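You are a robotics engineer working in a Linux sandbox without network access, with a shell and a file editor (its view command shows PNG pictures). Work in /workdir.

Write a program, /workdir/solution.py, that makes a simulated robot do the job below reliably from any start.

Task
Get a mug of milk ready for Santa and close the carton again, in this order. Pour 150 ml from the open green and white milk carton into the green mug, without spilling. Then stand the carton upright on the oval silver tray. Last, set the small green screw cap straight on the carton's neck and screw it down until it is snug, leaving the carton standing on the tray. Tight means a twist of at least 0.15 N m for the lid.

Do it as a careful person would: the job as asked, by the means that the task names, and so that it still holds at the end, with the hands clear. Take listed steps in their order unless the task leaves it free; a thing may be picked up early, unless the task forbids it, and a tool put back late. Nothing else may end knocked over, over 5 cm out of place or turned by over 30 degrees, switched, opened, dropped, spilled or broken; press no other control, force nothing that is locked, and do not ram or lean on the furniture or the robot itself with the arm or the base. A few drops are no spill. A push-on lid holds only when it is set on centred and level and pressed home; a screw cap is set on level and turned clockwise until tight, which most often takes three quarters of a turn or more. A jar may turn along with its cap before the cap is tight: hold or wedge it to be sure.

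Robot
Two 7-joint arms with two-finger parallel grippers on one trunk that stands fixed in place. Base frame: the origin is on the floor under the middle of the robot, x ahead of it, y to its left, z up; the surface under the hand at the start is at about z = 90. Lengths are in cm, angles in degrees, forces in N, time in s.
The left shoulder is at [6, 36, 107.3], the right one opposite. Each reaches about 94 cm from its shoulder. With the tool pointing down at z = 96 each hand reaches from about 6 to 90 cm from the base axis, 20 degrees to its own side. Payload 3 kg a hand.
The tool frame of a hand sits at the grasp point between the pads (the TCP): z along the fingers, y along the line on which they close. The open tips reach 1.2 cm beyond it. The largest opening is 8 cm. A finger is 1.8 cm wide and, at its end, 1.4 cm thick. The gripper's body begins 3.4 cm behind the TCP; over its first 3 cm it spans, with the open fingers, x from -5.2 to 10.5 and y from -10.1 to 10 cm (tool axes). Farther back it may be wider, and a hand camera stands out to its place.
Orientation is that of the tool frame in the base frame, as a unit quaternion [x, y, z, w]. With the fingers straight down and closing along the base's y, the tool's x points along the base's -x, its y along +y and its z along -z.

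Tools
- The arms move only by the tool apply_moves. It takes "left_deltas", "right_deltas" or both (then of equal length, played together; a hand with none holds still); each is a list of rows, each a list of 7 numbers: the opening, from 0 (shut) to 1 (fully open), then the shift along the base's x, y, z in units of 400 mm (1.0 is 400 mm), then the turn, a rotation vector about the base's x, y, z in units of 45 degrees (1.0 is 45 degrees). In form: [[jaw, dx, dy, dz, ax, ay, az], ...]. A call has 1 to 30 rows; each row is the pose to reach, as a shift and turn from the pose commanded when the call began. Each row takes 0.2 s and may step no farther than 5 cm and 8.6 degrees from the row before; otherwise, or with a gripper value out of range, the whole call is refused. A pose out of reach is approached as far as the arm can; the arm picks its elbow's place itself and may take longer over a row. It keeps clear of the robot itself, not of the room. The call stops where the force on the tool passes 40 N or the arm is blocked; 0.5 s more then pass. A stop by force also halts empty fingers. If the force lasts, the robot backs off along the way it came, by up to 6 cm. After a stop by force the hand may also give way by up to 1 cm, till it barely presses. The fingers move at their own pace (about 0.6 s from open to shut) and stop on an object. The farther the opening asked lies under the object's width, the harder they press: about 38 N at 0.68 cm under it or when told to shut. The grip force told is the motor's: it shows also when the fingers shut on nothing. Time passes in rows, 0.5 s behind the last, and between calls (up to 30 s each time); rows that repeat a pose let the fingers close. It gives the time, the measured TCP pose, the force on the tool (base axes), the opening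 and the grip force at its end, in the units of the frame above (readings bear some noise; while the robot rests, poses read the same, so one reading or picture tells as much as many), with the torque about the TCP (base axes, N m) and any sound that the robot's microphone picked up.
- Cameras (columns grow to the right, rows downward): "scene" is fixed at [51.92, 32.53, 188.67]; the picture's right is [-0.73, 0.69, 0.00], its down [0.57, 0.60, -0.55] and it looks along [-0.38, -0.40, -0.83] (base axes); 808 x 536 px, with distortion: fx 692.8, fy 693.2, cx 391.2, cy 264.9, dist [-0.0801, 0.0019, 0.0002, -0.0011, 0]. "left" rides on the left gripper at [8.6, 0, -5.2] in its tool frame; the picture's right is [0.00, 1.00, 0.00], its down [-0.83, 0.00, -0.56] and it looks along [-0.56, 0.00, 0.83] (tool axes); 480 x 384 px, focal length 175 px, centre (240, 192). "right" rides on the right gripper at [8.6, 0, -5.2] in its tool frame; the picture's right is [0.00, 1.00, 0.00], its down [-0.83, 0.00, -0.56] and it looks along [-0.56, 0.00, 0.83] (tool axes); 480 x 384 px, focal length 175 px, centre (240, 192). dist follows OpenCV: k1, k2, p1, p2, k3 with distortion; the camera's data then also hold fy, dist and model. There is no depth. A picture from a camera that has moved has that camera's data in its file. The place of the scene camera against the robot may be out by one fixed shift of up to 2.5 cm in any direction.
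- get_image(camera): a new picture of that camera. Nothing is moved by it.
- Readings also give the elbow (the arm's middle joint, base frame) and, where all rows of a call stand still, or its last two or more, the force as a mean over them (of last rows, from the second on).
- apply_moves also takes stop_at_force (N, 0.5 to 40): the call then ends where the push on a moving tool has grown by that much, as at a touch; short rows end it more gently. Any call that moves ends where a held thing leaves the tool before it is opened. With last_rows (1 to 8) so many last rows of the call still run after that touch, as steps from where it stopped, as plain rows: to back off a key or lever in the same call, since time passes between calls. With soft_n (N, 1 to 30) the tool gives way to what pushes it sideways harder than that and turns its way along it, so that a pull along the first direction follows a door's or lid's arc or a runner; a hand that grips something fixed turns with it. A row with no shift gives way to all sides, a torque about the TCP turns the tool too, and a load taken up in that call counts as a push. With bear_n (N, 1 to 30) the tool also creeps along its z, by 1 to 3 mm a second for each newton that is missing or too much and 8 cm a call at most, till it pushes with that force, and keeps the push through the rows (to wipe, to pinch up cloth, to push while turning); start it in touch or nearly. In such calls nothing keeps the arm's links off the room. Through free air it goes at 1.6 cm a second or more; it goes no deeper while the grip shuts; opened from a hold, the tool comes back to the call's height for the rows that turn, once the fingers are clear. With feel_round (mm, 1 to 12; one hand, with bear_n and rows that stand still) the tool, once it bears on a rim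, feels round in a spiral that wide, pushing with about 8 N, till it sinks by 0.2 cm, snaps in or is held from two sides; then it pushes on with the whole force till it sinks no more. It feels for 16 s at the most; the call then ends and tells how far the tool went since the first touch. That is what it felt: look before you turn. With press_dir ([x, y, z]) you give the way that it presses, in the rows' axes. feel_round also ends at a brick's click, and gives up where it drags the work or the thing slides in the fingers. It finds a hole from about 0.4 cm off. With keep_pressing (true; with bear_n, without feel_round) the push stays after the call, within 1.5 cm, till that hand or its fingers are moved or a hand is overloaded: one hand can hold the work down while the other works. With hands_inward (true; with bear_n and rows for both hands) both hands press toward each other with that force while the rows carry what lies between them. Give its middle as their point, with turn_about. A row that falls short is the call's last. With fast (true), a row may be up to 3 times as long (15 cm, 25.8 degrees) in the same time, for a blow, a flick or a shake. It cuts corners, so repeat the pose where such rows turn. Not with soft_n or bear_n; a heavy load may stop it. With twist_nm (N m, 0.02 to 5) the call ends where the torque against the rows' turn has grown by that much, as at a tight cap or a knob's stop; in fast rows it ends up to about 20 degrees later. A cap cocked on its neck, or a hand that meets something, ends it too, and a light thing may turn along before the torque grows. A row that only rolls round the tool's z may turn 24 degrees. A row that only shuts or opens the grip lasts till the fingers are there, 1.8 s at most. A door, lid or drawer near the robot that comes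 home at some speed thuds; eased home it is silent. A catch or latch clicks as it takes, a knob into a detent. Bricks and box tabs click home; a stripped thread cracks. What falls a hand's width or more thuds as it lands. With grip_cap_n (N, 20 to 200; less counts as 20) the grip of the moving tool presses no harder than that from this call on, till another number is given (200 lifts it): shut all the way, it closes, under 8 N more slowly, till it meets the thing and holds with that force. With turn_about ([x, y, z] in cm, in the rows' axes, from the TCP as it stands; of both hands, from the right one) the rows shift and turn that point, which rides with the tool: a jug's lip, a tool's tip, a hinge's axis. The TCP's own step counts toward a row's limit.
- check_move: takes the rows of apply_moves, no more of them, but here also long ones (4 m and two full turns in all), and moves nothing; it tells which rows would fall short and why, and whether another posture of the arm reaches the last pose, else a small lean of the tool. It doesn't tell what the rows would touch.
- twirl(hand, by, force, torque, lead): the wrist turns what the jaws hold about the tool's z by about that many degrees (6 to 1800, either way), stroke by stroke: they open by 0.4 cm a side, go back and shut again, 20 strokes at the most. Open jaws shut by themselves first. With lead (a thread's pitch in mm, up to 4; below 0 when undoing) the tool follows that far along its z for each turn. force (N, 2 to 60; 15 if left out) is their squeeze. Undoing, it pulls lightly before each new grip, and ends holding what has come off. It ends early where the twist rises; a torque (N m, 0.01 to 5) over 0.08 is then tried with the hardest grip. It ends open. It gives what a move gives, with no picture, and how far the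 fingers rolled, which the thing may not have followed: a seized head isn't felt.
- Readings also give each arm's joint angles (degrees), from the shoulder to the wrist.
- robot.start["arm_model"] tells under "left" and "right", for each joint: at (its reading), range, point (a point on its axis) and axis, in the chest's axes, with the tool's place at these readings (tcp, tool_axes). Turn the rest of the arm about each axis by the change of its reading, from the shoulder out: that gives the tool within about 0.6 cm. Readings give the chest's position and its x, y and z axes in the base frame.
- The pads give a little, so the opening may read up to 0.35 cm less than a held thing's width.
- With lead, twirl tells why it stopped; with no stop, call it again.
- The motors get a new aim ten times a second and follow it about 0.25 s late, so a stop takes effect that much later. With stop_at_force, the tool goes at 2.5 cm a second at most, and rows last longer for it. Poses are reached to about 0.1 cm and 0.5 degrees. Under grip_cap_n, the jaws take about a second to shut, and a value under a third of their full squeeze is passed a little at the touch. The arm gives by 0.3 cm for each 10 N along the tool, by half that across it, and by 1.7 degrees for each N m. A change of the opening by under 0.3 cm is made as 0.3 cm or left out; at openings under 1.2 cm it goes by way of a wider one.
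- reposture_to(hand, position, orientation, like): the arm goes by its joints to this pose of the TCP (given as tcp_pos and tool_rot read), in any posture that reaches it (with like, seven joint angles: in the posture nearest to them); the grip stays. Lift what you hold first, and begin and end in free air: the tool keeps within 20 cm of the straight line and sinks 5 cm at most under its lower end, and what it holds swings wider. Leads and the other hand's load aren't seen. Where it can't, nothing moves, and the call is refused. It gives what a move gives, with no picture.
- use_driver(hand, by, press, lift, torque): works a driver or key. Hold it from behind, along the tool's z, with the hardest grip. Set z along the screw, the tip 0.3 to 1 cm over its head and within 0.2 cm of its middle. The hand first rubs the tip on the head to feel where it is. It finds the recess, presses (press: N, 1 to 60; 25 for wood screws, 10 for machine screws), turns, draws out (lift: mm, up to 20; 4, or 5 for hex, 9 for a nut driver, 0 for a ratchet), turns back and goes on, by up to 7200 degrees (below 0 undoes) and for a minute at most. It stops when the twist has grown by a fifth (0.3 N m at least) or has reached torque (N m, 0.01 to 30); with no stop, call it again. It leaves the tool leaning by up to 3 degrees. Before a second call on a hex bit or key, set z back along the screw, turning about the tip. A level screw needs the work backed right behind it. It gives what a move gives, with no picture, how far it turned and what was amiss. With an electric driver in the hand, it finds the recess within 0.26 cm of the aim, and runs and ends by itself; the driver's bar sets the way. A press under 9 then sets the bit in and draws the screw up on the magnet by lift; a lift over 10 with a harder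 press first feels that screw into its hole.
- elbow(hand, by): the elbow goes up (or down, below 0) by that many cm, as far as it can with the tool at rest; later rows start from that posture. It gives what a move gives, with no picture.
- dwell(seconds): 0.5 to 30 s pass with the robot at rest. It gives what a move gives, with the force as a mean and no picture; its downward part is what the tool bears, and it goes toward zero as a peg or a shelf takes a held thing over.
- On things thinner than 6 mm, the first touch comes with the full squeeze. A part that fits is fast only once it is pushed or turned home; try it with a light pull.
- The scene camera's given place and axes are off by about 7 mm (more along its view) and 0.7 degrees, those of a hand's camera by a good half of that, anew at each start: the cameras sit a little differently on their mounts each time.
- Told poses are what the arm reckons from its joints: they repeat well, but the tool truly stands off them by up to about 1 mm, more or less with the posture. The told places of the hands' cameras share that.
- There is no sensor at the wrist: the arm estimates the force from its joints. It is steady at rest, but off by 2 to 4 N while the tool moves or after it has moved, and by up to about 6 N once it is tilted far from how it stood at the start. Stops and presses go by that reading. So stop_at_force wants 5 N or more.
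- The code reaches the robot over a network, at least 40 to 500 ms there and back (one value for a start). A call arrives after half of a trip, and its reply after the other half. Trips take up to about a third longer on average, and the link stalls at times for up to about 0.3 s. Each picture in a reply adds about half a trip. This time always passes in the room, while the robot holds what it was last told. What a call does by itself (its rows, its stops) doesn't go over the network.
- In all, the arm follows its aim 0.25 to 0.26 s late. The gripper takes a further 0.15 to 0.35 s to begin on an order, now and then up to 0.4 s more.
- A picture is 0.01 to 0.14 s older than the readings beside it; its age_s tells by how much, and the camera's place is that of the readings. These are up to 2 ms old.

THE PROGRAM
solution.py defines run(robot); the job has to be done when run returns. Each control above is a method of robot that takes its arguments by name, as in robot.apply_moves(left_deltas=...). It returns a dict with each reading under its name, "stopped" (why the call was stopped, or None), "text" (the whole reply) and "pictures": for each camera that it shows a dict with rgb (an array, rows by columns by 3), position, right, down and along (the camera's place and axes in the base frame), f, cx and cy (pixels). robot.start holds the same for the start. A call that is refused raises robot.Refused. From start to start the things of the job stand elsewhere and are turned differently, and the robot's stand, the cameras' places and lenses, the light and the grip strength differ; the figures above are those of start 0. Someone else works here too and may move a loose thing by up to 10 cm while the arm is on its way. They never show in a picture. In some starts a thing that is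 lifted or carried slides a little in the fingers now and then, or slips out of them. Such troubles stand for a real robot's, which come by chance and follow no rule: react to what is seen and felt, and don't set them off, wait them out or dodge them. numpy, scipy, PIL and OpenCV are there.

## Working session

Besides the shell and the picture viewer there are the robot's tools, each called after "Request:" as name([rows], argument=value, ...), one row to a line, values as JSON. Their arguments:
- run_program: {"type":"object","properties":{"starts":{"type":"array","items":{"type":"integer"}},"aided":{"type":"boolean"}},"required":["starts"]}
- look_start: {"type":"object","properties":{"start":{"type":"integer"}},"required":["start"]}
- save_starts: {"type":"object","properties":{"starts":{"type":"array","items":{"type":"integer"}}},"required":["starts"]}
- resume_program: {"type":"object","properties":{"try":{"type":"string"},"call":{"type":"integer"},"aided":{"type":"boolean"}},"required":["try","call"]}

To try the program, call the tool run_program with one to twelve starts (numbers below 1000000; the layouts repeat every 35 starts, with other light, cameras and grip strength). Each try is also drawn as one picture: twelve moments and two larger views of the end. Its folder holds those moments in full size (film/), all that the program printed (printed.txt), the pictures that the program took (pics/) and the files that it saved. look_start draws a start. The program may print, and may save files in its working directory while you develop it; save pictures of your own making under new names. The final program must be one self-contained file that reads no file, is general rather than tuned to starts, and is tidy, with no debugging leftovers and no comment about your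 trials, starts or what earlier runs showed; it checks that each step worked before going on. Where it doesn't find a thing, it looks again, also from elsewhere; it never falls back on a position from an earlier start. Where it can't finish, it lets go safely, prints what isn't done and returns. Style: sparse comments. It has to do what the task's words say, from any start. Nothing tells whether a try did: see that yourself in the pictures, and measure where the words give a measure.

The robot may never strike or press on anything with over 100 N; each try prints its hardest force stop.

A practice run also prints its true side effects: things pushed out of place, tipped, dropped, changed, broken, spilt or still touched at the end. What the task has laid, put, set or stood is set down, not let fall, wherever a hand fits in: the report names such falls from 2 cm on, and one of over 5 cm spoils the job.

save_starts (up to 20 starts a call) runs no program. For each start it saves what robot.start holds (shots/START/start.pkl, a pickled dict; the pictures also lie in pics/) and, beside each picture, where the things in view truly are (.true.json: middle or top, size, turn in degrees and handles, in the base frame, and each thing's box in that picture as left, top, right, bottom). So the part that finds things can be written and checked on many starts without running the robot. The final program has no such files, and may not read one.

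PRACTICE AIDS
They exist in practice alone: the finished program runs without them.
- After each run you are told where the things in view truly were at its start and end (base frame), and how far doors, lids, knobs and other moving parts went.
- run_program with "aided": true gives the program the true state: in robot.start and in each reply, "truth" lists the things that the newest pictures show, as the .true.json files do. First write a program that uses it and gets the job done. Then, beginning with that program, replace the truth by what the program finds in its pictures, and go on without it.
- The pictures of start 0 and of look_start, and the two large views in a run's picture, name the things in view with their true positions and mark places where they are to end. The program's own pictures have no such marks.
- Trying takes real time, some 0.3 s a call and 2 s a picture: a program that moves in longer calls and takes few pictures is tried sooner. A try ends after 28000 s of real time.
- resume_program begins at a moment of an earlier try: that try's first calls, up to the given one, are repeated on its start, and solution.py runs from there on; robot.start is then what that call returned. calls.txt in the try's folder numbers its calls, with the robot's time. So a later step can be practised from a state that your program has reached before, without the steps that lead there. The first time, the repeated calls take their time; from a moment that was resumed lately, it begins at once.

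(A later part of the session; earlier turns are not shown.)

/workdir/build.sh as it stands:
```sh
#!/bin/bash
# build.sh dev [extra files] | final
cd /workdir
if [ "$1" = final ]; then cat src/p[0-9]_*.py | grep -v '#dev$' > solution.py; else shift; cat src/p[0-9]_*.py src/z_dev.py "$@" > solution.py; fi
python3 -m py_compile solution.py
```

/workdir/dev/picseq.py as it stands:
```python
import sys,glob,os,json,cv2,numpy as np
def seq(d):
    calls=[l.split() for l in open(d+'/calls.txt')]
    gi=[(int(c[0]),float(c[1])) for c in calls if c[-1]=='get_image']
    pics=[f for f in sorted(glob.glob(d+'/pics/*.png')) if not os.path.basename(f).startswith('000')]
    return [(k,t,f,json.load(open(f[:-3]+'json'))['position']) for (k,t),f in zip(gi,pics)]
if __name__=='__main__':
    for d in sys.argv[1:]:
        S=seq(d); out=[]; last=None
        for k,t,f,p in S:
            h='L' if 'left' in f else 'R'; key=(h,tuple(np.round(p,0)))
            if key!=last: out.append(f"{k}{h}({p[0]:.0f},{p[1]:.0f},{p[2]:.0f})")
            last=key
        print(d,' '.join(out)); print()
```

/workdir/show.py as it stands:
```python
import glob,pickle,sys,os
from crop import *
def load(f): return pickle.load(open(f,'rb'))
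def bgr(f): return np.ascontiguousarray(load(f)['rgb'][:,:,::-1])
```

```bash
cd /workdir && ./build.sh final && awk 'length>120' solution.py; grep -n "log(\|#dev\|truth\|_T\b\|open(" solution.py | grep -v "np.log"; python3 - <<'E'
import ast,re
s=open('solution.py').read()
t=ast.parse(s)
names=set()
for n in ast.walk(t):
    if isinstance(n,(ast.FunctionDef,ast.ClassDef)): names.add(n.name)
for n in t.body:
    if isinstance(n,ast.Assign):
        for x in ast.walk(n.targets[0]):
            if isinstance(x,ast.Name): names.add(x.id)
print([n for n in names if len(re.findall(r'\b'+n+r'\b',s))<2])
print(len(s.splitlines()))
E
cp solution.py final_v4.py; rm -rf src_bak_079; cp -r src src_bak_079
```

```text
['run']
1452
```

Request:
run_program(starts=[1056,1059,1063])

```text
start 1056: the program ran to its end; ended at 428 s after 253 calls; force stops 0; side effects: none; picture: runs/079_start1056/film.png
truly, at the start (base frame, cm): milk carton middle [35.6, 10.3, 101.6], turned 108.0 degrees; mug middle [34.1, 23.7, 94.7], turned 108.0 degrees; silver tray middle [27.4, -33.8, 91.7], turned -80.0 degrees; fir garland middle [58.2, -40.2, 103.3], turned -90.0 degrees; berry sprig middle [40.9, -8.5, 92.7], turned -80.0 degrees
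truly, at the end (base frame, cm): milk carton middle [27.1, -31.7, 103.6], turned 81.0 degrees; mug middle [34.1, 23.7, 94.7], turned 108.0 degrees; silver tray middle [27.4, -33.8, 91.7], turned -80.0 degrees; lid middle [27.1, -31.7, 115.0], turned -41.0 degrees; berry sprig middle [40.9, -8.5, 92.7], turned -80.0 degrees; table lamp middle [29.9, -54.8, 107.5], turned -90.0 degrees
truly, parts that move: left sideboard drawer slides from 0 (shut) to 340 (open) mm: 0 at the start, 0 to 0 on the way, 0 at the end
The mug holds about 151 ml.
Done.

start 1059: the program ran to its end; ended at 297 s after 193 calls; force stops 0; side effects: none; picture: runs/079_start1059/film.png
truly, at the start (base frame, cm): milk carton middle [26.9, -4.1, 101.6], turned 5.0 degrees; mug middle [27.2, 11.0, 94.7], turned 121.0 degrees; silver tray middle [27.4, -33.8, 91.7], turned -80.0 degrees; table lamp middle [29.9, -54.8, 107.5], turned -90.0 degrees; berry sprig middle [40.9, -8.5, 92.7], turned -80.0 degrees
truly, at the end (base frame, cm): milk carton middle [26.8, -31.6, 103.6], turned -10.0 degrees; mug middle [27.2, 11.0, 94.7], turned 121.0 degrees; silver tray middle [27.4, -33.8, 91.7], turned -80.0 degrees; lid middle [26.8, -31.6, 115.0], turned -40.0 degrees; berry sprig middle [40.9, -8.5, 92.7], turned -80.0 degrees; table lamp middle [29.9, -54.8, 107.5], turned -90.0 degrees; left sideboard drawer middle [42.2, 6.4, 76.1], slid to 0.0 (shut 0.0, open 34.0)
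truly, parts that move: left sideboard drawer slides from 0 (shut) to 340 (open) mm: 0 at the start, 0 to 0 on the way, 0 at the end; wide sideboard drawer slides from 0 (shut) to 340 (open) mm: 0 at the start, 0 to 0 on the way, 0 at the end
The mug holds about 150 ml.
Done.

start 1063: the program ran to its end; ended at 248 s after 212 calls; force stops 0; side effects: none; picture: runs/079_start1063/film.png
truly, at the start (base frame, cm): milk carton middle [28.0, -7.3, 101.6], turned -128.0 degrees; mug middle [32.5, 11.2, 94.7], turned 136.0 degrees; silver tray middle [27.4, -38.8, 91.7], turned -80.0 degrees; table lamp middle [29.9, -59.8, 107.5], turned -90.0 degrees; fir garland middle [58.2, -45.2, 103.3], turned -90.0 degrees; berry sprig middle [40.9, -13.5, 92.7], turned -80.0 degrees
truly, at the end (base frame, cm): milk carton middle [26.9, -36.7, 103.6], turned -100.0 degrees; mug middle [32.5, 11.2, 94.7], turned 136.0 degrees; silver tray middle [27.4, -38.8, 91.7], turned -80.0 degrees; lid middle [26.9, -36.7, 115.0], turned -55.0 degrees; berry sprig middle [40.9, -13.5, 92.7], turned -80.0 degrees; table lamp middle [29.9, -59.8, 107.5], turned -90.0 degrees; left sideboard drawer middle [42.2, 1.4, 76.1], slid to 0.0 (shut 0.0, open 34.0)
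truly, parts that move: left sideboard drawer slides from 0 (shut) to 340 (open) mm: 0 at the start, 0 to 0 on the way, 0 at the end
The mug holds about 151 ml.
Done.
```

```bash
cd /workdir && cat dev/check_final.py; python3 dev/check_final.py 079
```

```text
import sys,glob,os,re,json,cv2,numpy as np
run=sys.argv[1]
def lab(im,t):
    im=np.ascontiguousarray(im); cv2.putText(im,t,(3,14),0,.5,(0,255,255),1,cv2.LINE_AA); return im
def rd(f): return np.clip(255*(cv2.imread(f)/255.)**.75,0,255).astype(np.uint8)
mugs,caps=[],[]
for d in sorted(glob.glob(f'runs/{run}_start*')):
    n=d.split('start')[1]
    calls=[l.split() for l in open(d+'/calls.txt')]
    dw=[int(c[0]) for c in calls if c[-1]=='dwell'][-1]
    gi=[int(c[0]) for c in calls if c[-1]=='get_image']
    pics=[f for f in sorted(glob.glob(d+'/pics/*.png')) if not os.path.basename(f).startswith('000')]
    assert len(gi)==len(pics),(n,len(gi),len(pics))
    m=[f for k,f in zip(gi,pics) if k>dw][0]
    mugs.append(lab(cv2.resize(rd(m)[20:260,100:380],(320,274),interpolation=cv2.INTER_CUBIC),n))
    caps.append(lab(cv2.resize(rd(pics[-1])[100:250,140:340],(320,240),interpolation=cv2.INTER_CUBIC),n))
for name,ims in (('mugs',mugs),('caps',caps)):
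    ims+=[ims[0]*0]*(-len(ims)%4)
    cv2.imwrite(f'v/{name}_{run}.png',np.vstack([np.hstack(ims[i:i+4]) for i in range(0,len(ims),4)]))
```

Request:
run_program(starts=[1068,1069,1070,1071,1072,1073,1074,1075,1076,1077,1078,1079])

```text
start 1068: the program ran to its end; ended at 258 s after 192 calls; force stops 0; side effects: none; picture: runs/080_start1068/film.png
truly, at the start (base frame, cm): milk carton middle [27.5, -11.3, 101.6], turned 85.0 degrees; mug middle [27.0, 14.1, 94.7], turned 7.0 degrees; silver tray middle [27.4, -43.8, 91.7], turned -80.0 degrees; table lamp middle [29.9, -64.8, 107.5], turned -90.0 degrees; fir garland middle [58.2, -50.2, 103.3], turned -90.0 degrees; berry sprig middle [40.9, -18.5, 92.7], turned -80.0 degrees
truly, at the end (base frame, cm): milk carton middle [27.0, -41.9, 103.6], turned 80.0 degrees; mug middle [27.0, 14.1, 94.7], turned 7.0 degrees; silver tray middle [27.4, -43.8, 91.7], turned -80.0 degrees; lid middle [27.0, -41.9, 115.0], turned -55.0 degrees; berry sprig middle [40.9, -18.5, 92.7], turned -80.0 degrees; table lamp middle [29.9, -64.8, 107.5], turned -90.0 degrees; left sideboard drawer middle [42.2, -3.6, 76.1], slid to 0.0 (shut 0.0, open 34.0)
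truly, parts that move: left sideboard drawer slides from 0 (shut) to 340 (open) mm: 0 at the start, 0 to 0 on the way, 0 at the end; wide sideboard drawer slides from 0 (shut) to 340 (open) mm: 0 at the start, 0 to 0 on the way, 0 at the end
The mug holds about 142 ml.
Done.

start 1069: the program ran to its end; ended at 311 s after 195 calls; force stops 0; side effects: none; picture: runs/080_start1069/film.png
truly, at the start (base frame, cm): milk carton middle [29.7, -13.1, 101.6], turned -120.0 degrees; mug middle [37.4, 7.2, 94.7], turned -54.0 degrees; silver tray middle [32.4, -43.8, 91.7], turned -80.0 degrees; table lamp middle [34.9, -64.8, 107.5], turned -90.0 degrees; lid middle [31.0, -23.0, 90.5], turned -90.0 degrees
truly, at the end (base frame, cm): milk carton middle [31.8, -41.4, 103.6], turned -100.0 degrees; mug middle [37.4, 7.2, 94.7], turned -54.0 degrees; silver tray middle [32.4, -43.8, 91.7], turned -80.0 degrees; lid middle [31.8, -41.4, 115.0], turned -54.0 degrees; berry sprig middle [45.9, -18.5, 92.7], turned -80.0 degrees; table lamp middle [34.9, -64.8, 107.5], turned -90.0 degrees; left sideboard drawer middle [47.2, -3.6, 76.1], slid to 0.0 (shut 0.0, open 34.0)
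truly, parts that move: left sideboard drawer slides from 0 (shut) to 340 (open) mm: 0 at the start, 0 to 0 on the way, 0 at the end; wide sideboard drawer slides from 0 (shut) to 340 (open) mm: 0 at the start, 0 to 0 on the way, 0 at the end
The mug holds about 148 ml.
Done.

start 1070: the program ran to its end; ended at 344 s after 238 calls; force stops 0; side effects: none; picture: runs/080_start1070/film.png
truly, at the start (base frame, cm): milk carton middle [29.2, -15.0, 101.6], turned 155.0 degrees; mug middle [26.9, 13.8, 94.7], turned -176.0 degrees; silver tray middle [27.4, -43.8, 91.7], turned -80.0 degrees; table lamp middle [29.9, -64.8, 107.5], turned -90.0 degrees; fir garland middle [58.2, -50.2, 103.3], turned -90.0 degrees
truly, at the end (base frame, cm): milk carton middle [26.9, -41.0, 103.6], turned 169.0 degrees; mug middle [26.9, 13.8, 94.7], turned -176.0 degrees; silver tray middle [27.4, -43.8, 91.7], turned -80.0 degrees; lid middle [26.9, -41.0, 115.0], turned -36.0 degrees; berry sprig middle [40.9, -18.5, 92.7], turned -80.0 degrees; table lamp middle [29.9, -64.8, 107.5], turned -90.0 degrees; left sideboard drawer middle [42.2, -3.6, 76.1], slid to 0.0 (shut 0.0, open 34.0)
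truly, parts that move: left sideboard drawer slides from 0 (shut) to 340 (open) mm: 0 at the start, 0 to 0 on the way, 0 at the end
The mug holds about 150 ml.
Done.

start 1071: the program ran to its end; ended at 257 s after 191 calls; force stops 0; side effects: none; picture: runs/080_start1071/film.png
truly, at the start (base frame, cm): milk carton middle [25.8, -7.8, 101.6], turned 69.0 degrees; mug middle [27.1, 13.7, 94.7], turned 1.0 degrees; silver tray middle [27.4, -38.8, 91.7], turned -80.0 degrees; table lamp middle [29.9, -59.8, 107.5], turned -90.0 degrees; berry sprig middle [40.9, -13.5, 92.7], turned -80.0 degrees; fir garland middle [58.2, -45.2, 103.3], turned -90.0 degrees; lid middle [26.0, -18.0, 90.5], turned -90.0 degrees
truly, at the end (base frame, cm): milk carton middle [26.9, -36.8, 103.6], turned 81.0 degrees; mug middle [27.1, 13.7, 94.7], turned 1.0 degrees; silver tray middle [27.4, -38.8, 91.7], turned -80.0 degrees; lid middle [26.9, -36.8, 115.0], turned -55.0 degrees; berry sprig middle [40.9, -13.5, 92.7], turned -80.0 degrees; table lamp middle [29.9, -59.8, 107.5], turned -90.0 degrees; left sideboard drawer middle [42.2, 1.4, 76.1], slid to 0.0 (shut 0.0, open 34.0)
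truly, parts that move: left sideboard drawer slides from 0 (shut) to 340 (open) mm: 0 at the start, 0 to 0 on the way, 0 at the end; wide sideboard drawer slides from 0 (shut) to 340 (open) mm: 0 at the start, 0 to 0 on the way, 0 at the end
The mug holds about 144 ml.
Done.

start 1072: the program ran to its end; ended at 289 s after 244 calls; force stops 0; side effects: none; picture: runs/080_start1072/film.png
truly, at the start (base frame, cm): milk carton middle [29.5, -10.3, 101.6], turned -99.0 degrees; mug middle [32.0, 3.6, 94.7], turned 42.0 degrees; silver tray middle [27.4, -38.8, 91.7], turned -80.0 degrees; table lamp middle [29.9, -59.8, 107.5], turned -90.0 degrees; berry sprig middle [40.9, -13.5, 92.7], turned -80.0 degrees; fir garland middle [58.2, -45.2, 103.3], turned -90.0 degrees
truly, at the end (base frame, cm): milk carton middle [27.0, -37.0, 103.6], turned -99.0 degrees; mug middle [28.9, 12.8, 94.7], turned 43.0 degrees; silver tray middle [27.4, -38.8, 91.7], turned -80.0 degrees; lid middle [27.0, -37.0, 115.0], turned -52.0 degrees; berry sprig middle [40.9, -13.5, 92.7], turned -80.0 degrees; table lamp middle [29.9, -59.8, 107.5], turned -90.0 degrees; left sideboard drawer middle [42.2, 1.4, 76.1], slid to 0.0 (shut 0.0, open 34.0)
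truly, parts that move: left sideboard drawer slides from 0 (shut) to 340 (open) mm: 0 at the start, 0 to 0 on the way, 0 at the end; wide sideboard drawer slides from 0 (shut) to 340 (open) mm: 0 at the start, 0 to 0 on the way, 0 at the end
The mug holds about 148 ml.
Done.

start 1073: the program ran to its end; ended at 237 s after 209 calls; force stops 0; side effects: none; picture: runs/080_start1073/film.png
truly, at the start (base frame, cm): milk carton middle [25.9, -9.6, 101.6], turned 136.0 degrees; mug middle [33.4, 18.4, 94.7], turned -173.0 degrees; silver tray middle [27.4, -38.8, 91.7], turned -80.0 degrees; table lamp middle [29.9, -59.8, 107.5], turned -90.0 degrees; fir garland middle [58.2, -45.2, 103.3], turned -90.0 degrees; berry sprig middle [40.9, -13.5, 92.7], turned -80.0 degrees
truly, at the end (base frame, cm): milk carton middle [26.9, -36.3, 103.6], turned 170.0 degrees; mug middle [33.4, 18.4, 94.7], turned -173.0 degrees; silver tray middle [27.4, -38.8, 91.7], turned -80.0 degrees; lid middle [26.9, -36.3, 115.0], turned -55.0 degrees; berry sprig middle [40.9, -13.5, 92.7], turned -80.0 degrees; table lamp middle [29.9, -59.8, 107.5], turned -90.0 degrees; left sideboard drawer middle [42.2, 1.4, 76.1], slid to 0.0 (shut 0.0, open 34.0)
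truly, parts that move: left sideboard drawer slides from 0 (shut) to 340 (open) mm: 0 at the start, 0 to 0 on the way, 0 at the end; wide sideboard drawer slides from 0 (shut) to 340 (open) mm: 0 at the start, 0 to 0 on the way, 0 at the end
The mug holds about 146 ml.
Done.

start 1074: the program ran to its end; ended at 236 s after 200 calls; force stops 0; side effects: none; picture: runs/080_start1074/film.png
truly, at the start (base frame, cm): milk carton middle [35.0, 4.9, 101.6], turned -102.0 degrees; mug middle [30.6, 23.1, 94.7], turned 172.0 degrees; silver tray middle [27.4, -38.8, 91.7], turned -80.0 degrees
truly, at the end (base frame, cm): milk carton middle [26.8, -36.7, 103.6], turned -100.0 degrees; mug middle [30.6, 23.1, 94.7], turned 172.0 degrees; silver tray middle [27.4, -38.8, 91.7], turned -80.0 degrees; lid middle [26.8, -36.7, 115.0], turned -52.0 degrees; berry sprig middle [40.9, -13.5, 92.7], turned -80.0 degrees; table lamp middle [29.9, -59.8, 107.5], turned -90.0 degrees; left sideboard drawer middle [42.2, 1.4, 76.1], slid to 0.0 (shut 0.0, open 34.0)
truly, parts that move: left sideboard drawer slides from 0 (shut) to 340 (open) mm: 0 at the start, 0 to 0 on the way, 0 at the end; wide sideboard drawer slides from 0 (shut) to 340 (open) mm: 0 at the start, 0 to 0 on the way, 0 at the end
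The mug holds about 148 ml.
Done.

start 1075: the program ran to its end; ended at 245 s after 210 calls; force stops 0; side effects: none; picture: runs/080_start1075/film.png
truly, at the start (base frame, cm): milk carton middle [32.5, -13.5, 101.6], turned 54.0 degrees; mug middle [35.9, 1.2, 94.7], turned 17.0 degrees; silver tray middle [32.4, -43.8, 91.7], turned -80.0 degrees; table lamp middle [34.9, -64.8, 107.5], turned -90.0 degrees; berry sprig middle [45.9, -18.5, 92.7], turned -80.0 degrees; lid middle [31.0, -23.0, 90.5], turned -90.0 degrees
truly, at the end (base frame, cm): milk carton middle [32.0, -41.9, 103.6], turned 80.0 degrees; mug middle [35.9, 1.2, 94.7], turned 17.0 degrees; silver tray middle [32.4, -43.8, 91.7], turned -80.0 degrees; lid middle [32.0, -41.9, 115.0], turned -51.0 degrees; berry sprig middle [45.9, -18.5, 92.7], turned -80.0 degrees; table lamp middle [34.9, -64.8, 107.5], turned -90.0 degrees; left sideboard drawer middle [47.2, -3.6, 76.1], slid to 0.0 (shut 0.0, open 34.0)
truly, parts that move: left sideboard drawer slides from 0 (shut) to 340 (open) mm: 0 at the start, 0 to 0 on the way, 0 at the end
The mug holds about 148 ml.
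Done.

start 1076: the program ran to its end; ended at 255 s after 219 calls; force stops 0; side effects: none; picture: runs/080_start1076/film.png
truly, at the start (base frame, cm): milk carton middle [29.9, -16.1, 101.6], turned 12.0 degrees; mug middle [36.3, -3.8, 94.7], turned 95.0 degrees; silver tray middle [32.4, -43.8, 91.7], turned -80.0 degrees; table lamp middle [34.9, -64.8, 107.5], turned -90.0 degrees; berry sprig middle [45.9, -18.5, 92.7], turned -80.0 degrees
truly, at the end (base frame, cm): milk carton middle [32.1, -40.9, 103.6], turned -10.0 degrees; mug middle [36.3, -3.8, 94.7], turned 95.0 degrees; silver tray middle [32.4, -43.8, 91.7], turned -80.0 degrees; lid middle [32.1, -40.9, 115.0], turned -54.0 degrees; berry sprig middle [45.9, -18.5, 92.7], turned -80.0 degrees; table lamp middle [34.9, -64.8, 107.5], turned -90.0 degrees; left sideboard drawer middle [47.2, -3.6, 76.1], slid to 0.0 (shut 0.0, open 34.0)
truly, parts that move: left sideboard drawer slides from 0 (shut) to 340 (open) mm: 0 at the start, 0 to 0 on the way, 0 at the end
The mug holds about 148 ml.
Done.

start 1077: the program ran to its end; ended at 260 s after 187 calls; force stops 0; side effects: none; picture: runs/080_start1077/film.png
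truly, at the start (base frame, cm): milk carton middle [32.2, -3.8, 101.6], turned -169.0 degrees; mug middle [26.3, 17.2, 94.7], turned 84.0 degrees; silver tray middle [27.4, -43.8, 91.7], turned -80.0 degrees; table lamp middle [29.9, -64.8, 107.5], turned -90.0 degrees; fir garland middle [58.2, -50.2, 103.3], turned -90.0 degrees; berry sprig middle [40.9, -18.5, 92.7], turned -80.0 degrees
truly, at the end (base frame, cm): milk carton middle [27.0, -41.4, 103.6], turned 171.0 degrees; mug middle [26.3, 17.2, 94.7], turned 84.0 degrees; silver tray middle [27.4, -43.8, 91.7], turned -80.0 degrees; lid middle [27.0, -41.4, 115.0], turned -39.0 degrees; berry sprig middle [40.9, -18.5, 92.7], turned -80.0 degrees; table lamp middle [29.9, -64.8, 107.5], turned -90.0 degrees
truly, parts that move: left sideboard drawer slides from 0 (shut) to 340 (open) mm: 0 at the start, 0 to 0 on the way, 0 at the end
The mug holds about 150 ml.
Done.

start 1078: the program ran to its end; ended at 256 s after 218 calls; force stops 0; side effects: none; picture: runs/080_start1078/film.png
truly, at the start (base frame, cm): milk carton middle [27.7, -4.4, 101.6], turned 124.0 degrees; mug middle [32.1, 18.7, 94.7], turned 138.0 degrees; silver tray middle [27.4, -33.8, 91.7], turned -80.0 degrees; fir garland middle [58.2, -40.2, 103.3], turned -90.0 degrees; table lamp middle [29.9, -54.8, 107.5], turned -90.0 degrees; berry sprig middle [40.9, -8.5, 92.7], turned -80.0 degrees
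truly, at the end (base frame, cm): milk carton middle [27.0, -31.4, 103.6], turned 170.0 degrees; mug middle [32.1, 18.7, 94.7], turned 138.0 degrees; silver tray middle [27.4, -33.8, 91.7], turned -80.0 degrees; lid middle [27.0, -31.4, 115.0], turned -55.0 degrees; berry sprig middle [40.9, -8.5, 92.7], turned -80.0 degrees; table lamp middle [29.9, -54.8, 107.5], turned -90.0 degrees
truly, parts that move: left sideboard drawer slides from 0 (shut) to 340 (open) mm: 0 at the start, 0 to 0 on the way, 0 at the end
The mug holds about 146 ml.
Done.

start 1079: the program ran to its end; ended at 290 s after 177 calls; force stops 0; side effects: none; picture: runs/080_start1079/film.png
truly, at the start (base frame, cm): milk carton middle [33.4, -7.9, 101.6], turned -23.0 degrees; mug middle [35.8, 5.1, 94.7], turned 178.0 degrees; silver tray middle [32.4, -43.8, 91.7], turned -80.0 degrees; table lamp middle [34.9, -64.8, 107.5], turned -90.0 degrees; fir garland middle [63.2, -50.2, 103.3], turned -90.0 degrees; berry sprig middle [45.9, -18.5, 92.7], turned -80.0 degrees; lid middle [31.0, -23.0, 90.5], turned -90.0 degrees
truly, at the end (base frame, cm): milk carton middle [32.2, -41.3, 103.6], turned -9.0 degrees; silver tray middle [32.4, -43.8, 91.7], turned -80.0 degrees; lid middle [32.2, -41.3, 115.0], turned -53.0 degrees; berry sprig middle [45.9, -18.5, 92.7], turned -80.0 degrees; table lamp middle [34.9, -64.8, 107.5], turned -90.0 degrees
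truly, parts that move: left sideboard drawer slides from 0 (shut) to 340 (open) mm: 0 at the start, 0 to 0 on the way, 0 at the end
The mug holds about 150 ml.
Done.
```

```bash
cd /workdir && python3 dev/check_final.py 080; cat runs/080_start1068/calls.txt | awk '{print $NF}' | uniq -c | head -100 | tr '\n' ';'
```

```text
      2 apply_moves;      1 get_image;      2 apply_moves;      1 get_image;      1 apply_moves;      1 get_image;      1 check_move;      2 apply_moves;      1 get_image;      1 apply_moves;      1 get_image;      1 apply_moves;      1 get_image;      3 apply_moves;      1 get_image;      1 apply_moves;      1 get_image;      1 check_move;      1 apply_moves;      1 get_image;      1 apply_moves;      2 check_move;      2 apply_moves;      1 get_image;      1 apply_moves;      2 get_image;      1 apply_moves;      1 get_image;      1 apply_moves;      1 get_image;      1 apply_moves;      1 get_image;      1 apply_moves;      1 get_image;      1 apply_moves;      1 get_image;      1 apply_moves;      2 get_image;      1 apply_moves;      2 get_image;      1 apply_moves;      1 get_image;      1 apply_moves;      1 get_image;      1 apply_moves;      1 get_image;      1 apply_moves;      2 get_image;      1 apply_moves;      1 get_image;      1 apply_moves;      1 get_image;      1 apply_moves;      1 get_image;      1 apply_moves;      2 get_image;      1 apply_moves;      1 get_image;      1 apply_moves;      1 get_image;      1 apply_moves;      1 get_image;      1 apply_moves;      1 get_image;      1 apply_moves;      2 get_image;      1 apply_moves;      2 get_image;      1 apply_moves;      1 get_image;      1 apply_moves;      1 get_image;      1 apply_moves;      1 get_image;      1 apply_moves;      1 get_image;      1 apply_moves;      1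 get_image;      1 apply_moves;      1 get_image;      1 apply_moves;      1 get_image;      1 apply_moves;      1 get_image;      1 apply_moves;      1 get_image;      1 apply_moves;      1 get_image;      1 apply_moves;      1 get_image;      1 apply_moves;      1 get_image;      1 apply_moves;      1 get_image;      1 apply_moves;      1 get_image;      1 apply_moves;      1 get_image;      1 apply_moves;      1 get_image;
```

View /workdir/v/mugs_080.png

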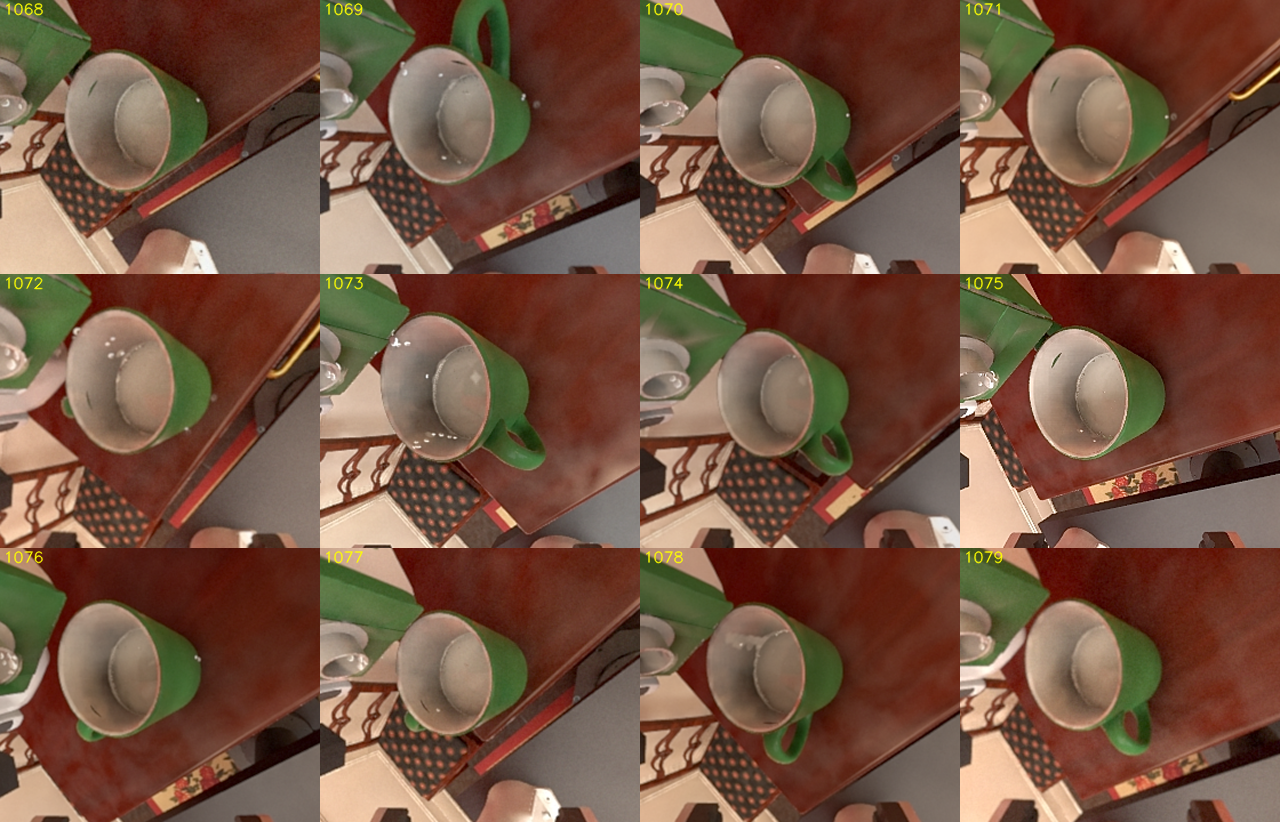

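View /workdir/v/caps_080.png

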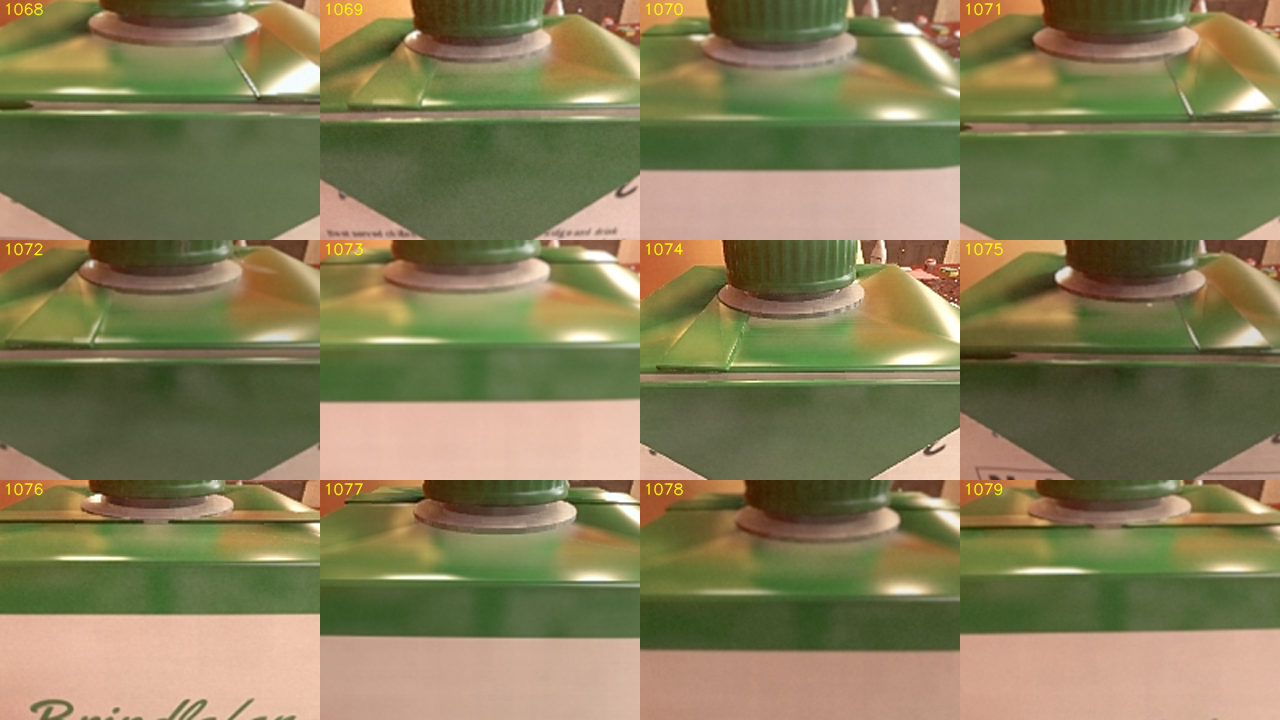

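```bash
cd /workdir && cat dev/fin.py; ls dev | tr '\n' ' '; for d in runs/080_start*; do echo $d; python3 dev/picseq.py $d; done
```

```text
from lib import *
import json
from picseq import seq
def jview(f):
    J=json.load(open(f[:-3]+'json')); rgb=cv2.imread(f)[:,:,::-1].copy()
    v=View(dict(rgb=rgb,f=J['f'],cx=J['cx'],cy=J['cy']),np.zeros(3),np.eye(3),np.zeros(6))
    v.origin=np.array(J['position']); v.axes=np.column_stack([J['right'],J['down'],J['along']]); v.picture=dict(rgb=rgb)
    v.clear[325:]=0
    return v
callof.sh check_final.py fin.py finger.pkl fsfm.py g1.py g10.py g2.py g3.py g4.py g5.py g6.py g7.py g8.py g9.py gf.py layouts.pkl lg.sh lib.py picseq.py pl.py pours.pkl pours2.pkl res.py stop.py t.py t2.py t3.py t4.py t5.py t6.py t7.py t8.py trays.pkl u1.py u2.py u3.py u4.py u5.py u6.py v0.py w1.py w2.py w3.pkl w3.py w4.pkl w4.py w5.py w6.py w7.py w8.py w9.py walls.pkl runs/080_start1068
runs/080_start1068 3R(33,-35,146) 6L(31,2,145) 8L(25,14,131) 12L(29,4,129) 14L(29,1,120) 16L(29,0,114) 20L(28,-6,117) 22L(28,-6,127) 25L(37,19,127) 31R(15,1,126) 33R(20,7,111) 47L(27,20,108) 49R(20,7,111) 50L(27,20,107) 52R(20,7,111) 59L(27,20,105) 61R(20,7,111) 68L(27,20,105) 70R(20,7,111) 79L(27,20,105) 81R(20,7,111) 131R(31,-23,146) 133R(33,-35,146) 135L(31,-18,127) 136R(33,-35,146) 138L(28,-36,127) 145R(31,-20,138) 147R(21,-28,131) 150R(21,-28,111) 154R(21,-28,102) 158R(21,-28,99) 160R(21,-28,102) 162R(21,-28,131) 164R(20,-40,131) 166L(31,-21,124) 168L(29,-28,122) 170L(29,-30,116) 174L(28,-36,116) 177R(20,-41,125) 179L(28,-36,116) 180R(20,-40,124) 188L(28,-36,116)

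runs/080_start1069
runs/080_start1069 3R(33,-35,146) 5L(31,2,145) 7L(36,9,131) 11L(37,0,129) 13L(36,-3,120) 15L(35,-3,114) 19L(33,-8,117) 27L(32,-8,127) 30L(48,13,127) 36R(26,-4,126) 38R(31,2,111) 52L(38,15,108) 54R(31,2,111) 55L(38,15,107) 57R(31,2,111) 64L(38,15,105) 66R(31,2,111) 73L(38,15,105) 75R(31,2,111) 84L(38,15,105) 86R(31,2,111) 128R(31,-23,146) 130R(33,-35,146) 132L(36,-18,127) 133R(33,-35,146) 135L(33,-36,127) 142R(31,-20,138) 144R(26,-28,131) 147R(26,-28,111) 151R(26,-28,102) 155R(26,-28,99) 157R(26,-28,102) 159R(26,-28,131) 161R(25,-40,131) 163L(36,-20,124) 165L(34,-27,122) 167L(34,-30,115) 171L(33,-36,115) 174R(25,-40,125) 176L(33,-36,115) 177R(25,-40,124) 179L(33,-36,115) 180R(24,-40,124) 182L(33,-36,115) 183R(24,-40,124) 191L(33,-36,115)

runs/080_start1070
runs/080_start1070 3R(33,-35,146) 6L(31,2,145) 8L(29,14,131) 12L(35,-1,129) 14L(35,-4,120) 16L(34,-4,114) 20L(32,-10,117) 22L(32,-10,127) 25L(42,17,127) 31R(18,2,126) 33R(23,8,111) 47L(31,20,108) 49R(23,8,111) 50L(31,20,107) 52R(23,8,111) 59L(31,20,105) 61R(23,8,111) 68L(31,20,105) 70R(23,8,111) 79L(31,20,105) 81R(23,8,111) 131R(31,-23,146) 133R(33,-35,146) 135L(31,-18,127) 136R(33,-35,146) 138L(28,-35,127) 145R(31,-20,138) 147R(21,-28,131) 150R(21,-28,111) 154R(21,-28,102) 158R(21,-28,99) 160R(21,-28,102) 162R(21,-28,131) 168R(31,-20,138) 170R(21,-28,131) 173R(21,-28,111) 177R(21,-28,102) 181R(21,-28,99) 183R(21,-28,102) 185R(21,-28,131) 191R(31,-20,138) 193R(20,-27,131) 196R(20,-26,111) 200R(20,-26,102) 204R(20,-27,99) 206R(20,-27,102) 208R(20,-26,131) 210R(20,-40,131) 212L(31,-20,124) 214L(30,-27,122) 216L(29,-30,115) 220L(28,-35,115) 223R(20,-40,125) 225L(28,-35,115) 226R(20,-40,124) 234L(28,-35,115)

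runs/080_start1071
runs/080_start1071 3R(33,-35,146) 6L(31,2,145) 8L(26,14,131) 12L(32,6,129) 14L(30,3,120) 16L(30,3,114) 20L(28,-3,117) 22L(28,-3,127) 25L(38,17,127) 31R(14,2,126) 33R(20,7,111) 47L(28,20,108) 49R(20,7,111) 50L(28,20,107) 52R(20,7,111) 59L(28,20,105) 61R(20,7,111) 68L(28,20,105) 70R(20,7,111) 130R(31,-23,146) 132R(33,-35,146) 134L(31,-13,127) 135R(33,-35,146) 137L(28,-31,127) 144R(31,-20,138) 146R(21,-23,131) 149R(21,-23,111) 153R(21,-23,102) 157R(21,-23,99) 159R(21,-23,102) 161R(21,-23,131) 163R(20,-36,131) 165L(30,-16,124) 167L(29,-23,122) 169L(29,-25,115) 173L(28,-31,115) 176R(20,-36,125) 178L(28,-31,115) 179R(20,-36,124) 187L(28,-31,115)

runs/080_start1072
runs/080_start1072 3R(33,-35,146) 6L(31,2,145) 8L(31,2,131) 12L(32,4,129) 14L(31,2,120) 16L(31,1,114) 20L(30,-5,117) 22L(30,-5,127) 25L(44,2,127) 31R(17,-6,126) 33R(24,-2,111) 39R(25,-12,136) 43L(41,12,127) 49R(14,3,126) 51R(21,7,111) 65L(30,18,108) 67R(21,7,111) 68L(30,18,107) 70R(21,7,111) 77L(30,18,105) 79R(21,7,111) 86L(30,18,105) 88R(21,7,111) 160R(31,-23,146) 162R(33,-35,146) 164L(31,-13,129) 165R(33,-35,146) 167L(28,-32,130) 174R(31,-20,138) 176R(21,-23,131) 179R(21,-23,111) 183R(21,-23,102) 187R(21,-23,99) 189R(21,-23,102) 191R(21,-23,131) 197R(31,-20,138) 199R(21,-23,131) 202R(21,-23,111) 206R(21,-23,102) 210R(21,-23,99) 212R(21,-23,102) 214R(21,-23,131) 216R(20,-36,131) 218L(31,-16,124) 220L(29,-23,122) 222L(29,-26,115) 226L(28,-31,115) 229R(20,-36,125) 231L(28,-31,115) 232R(20,-36,124) 240L(28,-31,115)

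runs/080_start1073
runs/080_start1073 3R(33,-35,146) 6L(31,2,145) 8L(35,19,131) 12L(37,1,129) 14L(34,-1,120) 16L(34,-1,114) 20L(30,-5,117) 22L(30,-5,127) 25L(48,21,127) 31R(23,8,126) 33R(29,13,111) 47L(38,25,108) 49R(29,13,111) 50L(38,25,107) 52R(29,13,111) 59L(38,25,105) 61R(29,13,111) 68L(38,25,105) 70R(29,13,111) 148R(31,-23,146) 150R(33,-35,146) 152L(31,-13,127) 153R(33,-35,146) 155L(28,-30,127) 162R(31,-20,138) 164R(21,-23,131) 167R(21,-23,111) 171R(21,-23,102) 175R(21,-23,99) 177R(21,-23,102) 179R(21,-23,131) 181R(20,-35,131) 183L(31,-15,124) 185L(30,-22,122) 187L(29,-25,115) 191L(28,-30,115) 194R(20,-35,125) 196L(28,-30,115) 197R(20,-35,124) 205L(28,-30,115)

runs/080_start1074
runs/080_start1074 3R(33,-35,146) 6L(31,2,145) 8L(32,23,131) 12L(38,20,129) 14L(37,17,120) 16L(37,16,114) 20L(36,11,117) 22L(36,11,127) 25L(45,24,127) 31R(19,13,126) 33R(26,18,111) 47L(36,29,108) 49R(26,18,111) 50L(35,29,107) 52R(26,18,111) 59L(35,29,105) 61R(26,18,111) 68L(35,29,105) 70R(26,18,111) 136R(31,-23,146) 138R(33,-35,146) 140L(31,-13,128) 141R(33,-35,146) 143L(28,-31,128) 150R(31,-20,138) 152R(21,-23,131) 155R(21,-23,111) 159R(21,-23,102) 163R(21,-23,99) 165R(21,-23,102) 167R(21,-23,131) 169R(20,-35,131) 171L(31,-16,124) 173L(29,-23,122) 175L(29,-25,115) 179L(28,-31,115) 182R(20,-36,125) 184L(28,-31,115) 185R(20,-36,124) 187L(28,-31,115) 188R(20,-35,124) 196L(28,-31,115)

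runs/080_start1075
runs/080_start1075 3R(33,-35,146) 6L(31,2,145) 8L(34,1,131) 12L(42,-2,129) 14L(40,-4,120) 16L(39,-4,114) 20L(36,-9,117) 22L(36,-9,127) 25L(45,8,127) 31R(27,-14,126) 33R(31,-7,111) 47L(34,7,108) 49R(31,-7,111) 50L(34,7,107) 52R(31,-7,111) 59L(34,7,105) 61R(31,-7,111) 68L(34,7,105) 70R(31,-7,111) 79L(34,7,105) 81R(31,-7,111) 147R(31,-23,146) 149R(33,-35,146) 151L(36,-18,127) 152R(33,-35,146) 154L(33,-36,127) 161R(31,-20,138) 163R(26,-28,131) 166R(26,-28,111) 170R(26,-28,102) 174R(26,-28,99) 176R(26,-28,102) 178R(26,-28,131) 180R(25,-40,131) 182L(36,-21,124) 184L(34,-28,122) 186L(34,-30,115) 190L(33,-36,115) 193R(25,-41,125) 201L(33,-36,115)

runs/080_start1076
runs/080_start1076 3R(33,-35,146) 6L(31,2,145) 8L(37,-6,131) 10L(22,-18,132) 12L(22,-18,122) 20L(23,-12,130) 23L(38,-3,129) 25L(36,-5,120) 27L(36,-6,114) 31L(33,-11,117) 33L(33,-11,127) 36L(48,1,127) 42R(25,-17,126) 44R(31,-12,111) 58L(37,1,108) 60R(31,-12,111) 61L(37,1,107) 63R(31,-12,111) 70L(37,1,105) 72R(31,-12,111) 79L(37,1,105) 81R(31,-12,111) 90L(37,1,105) 92R(31,-12,111) 158R(31,-23,146) 160R(33,-35,146) 162L(36,-17,127) 163R(33,-35,146) 165L(33,-35,127) 172R(31,-20,138) 174R(26,-28,131) 177R(26,-28,111) 181R(26,-28,102) 185R(26,-28,99) 187R(26,-28,102) 189R(26,-28,131) 191R(25,-40,131) 193L(36,-20,124) 195L(35,-27,122) 197L(34,-29,116) 201L(33,-35,115) 204R(25,-40,125) 206L(33,-35,115) 207R(25,-40,124) 215L(33,-35,115)

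runs/080_start1077
runs/080_start1077 3R(33,-35,146) 6L(31,2,145) 8L(26,15,131) 12L(30,11,129) 14L(30,8,120) 16L(30,8,114) 20L(31,2,117) 22L(31,2,127) 25L(39,19,127) 31R(14,4,126) 33R(20,9,111) 47L(29,22,108) 49R(20,9,111) 50L(28,22,107) 52R(20,9,111) 59L(28,22,105) 61R(20,9,111) 68L(28,22,105) 70R(20,9,111) 126R(31,-23,146) 128R(33,-35,146) 130L(31,-18,128) 131R(33,-35,146) 133L(28,-36,128) 140R(31,-20,138) 142R(20,-27,131) 145R(20,-27,111) 149R(20,-27,102) 153R(20,-27,99) 155R(20,-27,102) 157R(20,-27,131) 159R(20,-41,131) 161L(31,-20,124) 163L(30,-27,122) 165L(29,-30,115) 169L(28,-36,115) 172R(20,-40,125) 174L(28,-36,115) 175R(20,-40,124) 183L(28,-36,115)

runs/080_start1078
runs/080_start1078 3R(33,-35,146) 6L(31,2,145) 8L(33,17,131) 10L(23,3,132) 12L(23,3,122) 20L(20,-1,130) 23L(35,9,129) 25L(34,6,120) 27L(33,6,114) 31L(30,1,117) 33L(30,1,127) 36L(46,20,127) 42R(21,6,126) 44R(27,12,111) 58L(36,24,108) 60R(27,12,111) 61L(36,24,107) 63R(27,12,111) 70L(36,24,105) 72R(27,12,111) 79L(36,24,105) 81R(27,12,111) 151R(31,-23,146) 153R(33,-35,146) 155L(31,-8,127) 156R(33,-35,146) 158L(28,-26,127) 165R(31,-20,138) 167R(21,-18,131) 170R(21,-18,111) 174R(21,-18,102) 178R(21,-18,99) 180R(21,-18,102) 182R(21,-18,131) 184R(20,-30,131) 186L(31,-11,124) 188L(30,-18,122) 190L(29,-20,115) 194L(28,-26,115) 197R(20,-30,125) 199L(28,-26,115) 200R(20,-30,124) 202L(28,-26,115) 203R(20,-30,124) 205L(28,-26,115) 206R(20,-30,124) 214L(28,-26,115)

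runs/080_start1079
runs/080_start1079 3R(33,-35,146) 6L(31,2,145) 8L(38,5,131) 12L(39,6,129) 14L(38,3,120) 16L(38,3,114) 20L(35,-3,117) 22L(35,-3,127) 25L(50,10,127) 31R(28,-9,126) 33R(33,-2,111) 47L(39,11,108) 49R(33,-2,111) 50L(38,12,107) 52R(33,-2,111) 59L(38,12,105) 61R(33,-2,111) 68L(38,12,105) 70R(33,-2,111) 116R(31,-23,146) 118R(33,-35,146) 120L(36,-18,128) 121R(33,-35,146) 123L(33,-36,128) 130R(31,-20,138) 132R(26,-28,131) 135R(26,-28,111) 139R(26,-28,102) 143R(26,-28,99) 145R(26,-28,102) 147R(26,-28,131) 149R(25,-40,131) 151L(36,-20,124) 153L(35,-27,122) 155L(34,-30,115) 159L(33,-36,115) 162R(25,-40,125) 164L(33,-36,115) 165R(25,-40,125) 173L(33,-36,115)
```

```bash
cd /workdir && cat dev/lib.py dev/picseq.py; sed -n 1,60p dev/w8.py
```

```text
import sys,glob,os,pickle; sys.path[:0]=['/workdir']
src=''.join(open(f).read() for f in sorted(glob.glob('/workdir/src/p[0-9]_*.py')))
exec(compile(src,'sol','exec'))
from show import load,crop,mont
np.set_printoptions(precision=3,suppress=True,linewidth=200)
def pose_of(S,h): return np.array(S[h+'_tcp_pos'],float),Rotation.from_quat(S[h+'_tool_rot']).as_matrix()
def view_of(f,mount,h=None):
    P=load(f); h=h or ('left' if 'left' in os.path.basename(f) else 'right'); S=P['state']
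    v=View(P,*pose_of(S,h),mount,S[h+'_gripper_width']); v.state=S; return v
_M={}
def start_mount(n,h):
    if (n,h) not in _M: _M[n,h]=find_mount([load(f'/workdir/shots/{n}/start.pkl')['pictures'][h]])
    return _M[n,h]
def draw(v,curves,k=3,box=None,gamma=.8,size=None):
    uv=np.concatenate([v.project(c[0] if isinstance(c,tuple) else c) for c in curves]) if len(curves) else np.zeros((0,2))
    if box is None:
        c=(uv.min(0)+uv.max(0))/2; r=np.ptp(uv,axis=0).max()*.65+4
    else: c=np.array(box[:2],float); r=box[2]
    size=size or 600; k=size/2/r
    im=crop(np.clip(255*(v.picture['rgb'][:,:,::-1]/255.)**gamma,0,255).astype(np.uint8),c[0],c[1],r,size)
    for p in uv: cv2.circle(im,tuple(np.round(((p-c)*k+size/2)*8).astype(int).clip(-10**5,10**5)),12,(255,255,0),-1,cv2.LINE_AA,3)
    return im
def pics(name,runs='01[45]'):
    fs=[f for f in glob.glob(f'/workdir/runs/{runs}_start*/im_*.pkl') if os.path.basename(f)[7:-4]==name]
    return sorted(fs,key=lambda f:(int(f.split('_start')[1].split('/')[0]),f))
def tag(f): return f.split('/')[-2].replace('_start','s')+'/'+os.path.basename(f)[3:6]
def vw(f):
    P=load(f); v=View(P,*pose_of(P['state'],P['hand']),P['mount'],P['state'][P['hand']+'_gripper_width']); v.state=P['state']; v.truth=P.get('truth'); v.tag=tag(f); v.tcp=pose_of(P['state'],P['hand']); return v
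def sheet(ims,cols,out='v/a.png',labels=None):
    ims=[np.ascontiguousarray(i) for i in ims]
    for i,l in zip(ims,labels or []): cv2.putText(i,str(l),(3,14),0,.45,(0,255,255),1,cv2.LINE_AA)
    ims+=[ims[0]*0]*(-len(ims)%cols)
    cv2.imwrite('/workdir/'+out,np.vstack([np.hstack(ims[i:i+cols]) for i in range(0,len(ims),cols)]))
def tmug(T): return np.array(T['mug']['centre'])*FLAT-1.9*heading(T['mug']['yaw'])
def ttop(T): return np.array(T['milk carton']['centre'])*FLAT+UP*(T['milk carton']['centre'][2]+11.65)
def log(*a): pass
def nv(f):
    P=load(f)
    if 'png' in P: P['rgb']=cv2.imdecode(P['png'],1)
    v=View(P,*pose_of(P['state'],P['hand']),P['mount'],P['state'][P['hand']+'_gripper_width']); v.state=P['state']; v.truth=P.get("truth"); v.job=P['job']; v.gauge=P.get('gauge'); v.tag=tag(f); v.tcp=pose_of(P['state'],P['hand']); v.hand=P['hand']; return v
def ims_of(run,pat=''): return sorted(glob.glob(f'/workdir/runs/{run}/im_*{pat}*.pkl'))
def gauge_of(v):
    g=Gauge(); g.empty=v.gauge['empty']; g.aim(v,v.gauge['mug']); return g
import sys,glob,os,json,cv2,numpy as np
def seq(d):
    calls=[l.split() for l in open(d+'/calls.txt')]
    gi=[(int(c[0]),float(c[1])) for c in calls if c[-1]=='get_image']
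    pics=[f for f in sorted(glob.glob(d+'/pics/*.png')) if not os.path.basename(f).startswith('000')]
    return [(k,t,f,json.load(open(f[:-3]+'json'))['position']) for (k,t),f in zip(gi,pics)]
if __name__=='__main__':
    for d in sys.argv[1:]:
        S=seq(d); out=[]; last=None
        for k,t,f,p in S:
            h='L' if 'left' in f else 'R'; key=(h,tuple(np.round(p,0)))
            if key!=last: out.append(f"{k}{h}({p[0]:.0f},{p[1]:.0f},{p[2]:.0f})")
            last=key
        print(d,' '.join(out)); print()
from fin import *
from multiprocessing import Pool
def work(d):
    cv2.setNumThreads(1)
    calls=[l.split() for l in open(d+'/calls.txt')]
    dw=[int(c[0]) for c in calls if c[-1]=='dwell']
    if not dw: return None
    S=[s for s in seq(d) if 'right' in s[2] and abs(s[3][2]-111)<2]
    last=[s for s in S if s[0]>dw[-1]][0]
    S=[s for s in S if s[0]<=last[0] and norm(np.array(s[3])-last[3])<.4]
    vs=[jview(s[2]) for s in S]; v=vs[0]
    guess=v.origin+v.axes[:,2]*0; best_=None
    mug=fit_mug(v,v.origin,12)
    if mug is None: print('no mug',d); return None
    g=Gauge(); g.aim(v,mug)
    first=next(k for k in range(1,len(vs)) if g.splashed(vs[k-1],vs[k]))+1
    ang=np.arange(-80,71,2); H=Gauge.HEIGHTS
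    ring=mug*FLAT+MUG_BORE*heading(bearing(mug-v.origin)+ang); wall=ring+H[:,None,None]*UP
    sh=lambda v: np.log(v.colours(wall).mean(2)+10).astype(np.float16)
    e=sh(vs[first-2])
    return dict(d=d.split('/')[-1],turn=150,ang=ang,gain=np.array([sh(v)-e for v in vs[first:]]),t=np.array([s[1] for s in S[first:]]),kind=['run_']*(len(vs)-first-1)+['fill'],dry=np.array([sh(b)-sh(a) for a,b in zip(vs[max(first-9,0):first-2],vs[max(first-8,1):first-1])]))
if __name__=='__main__':
    ds=sorted(glob.glob('/workdir/runs/056_start*')+glob.glob('/workdir/runs/06[78]_start*'))
    with Pool(2) as p: R=[r for r in p.map(work,ds) if r]
    print(len(R)); pickle.dump(R,open('pours2.pkl','wb'))
```

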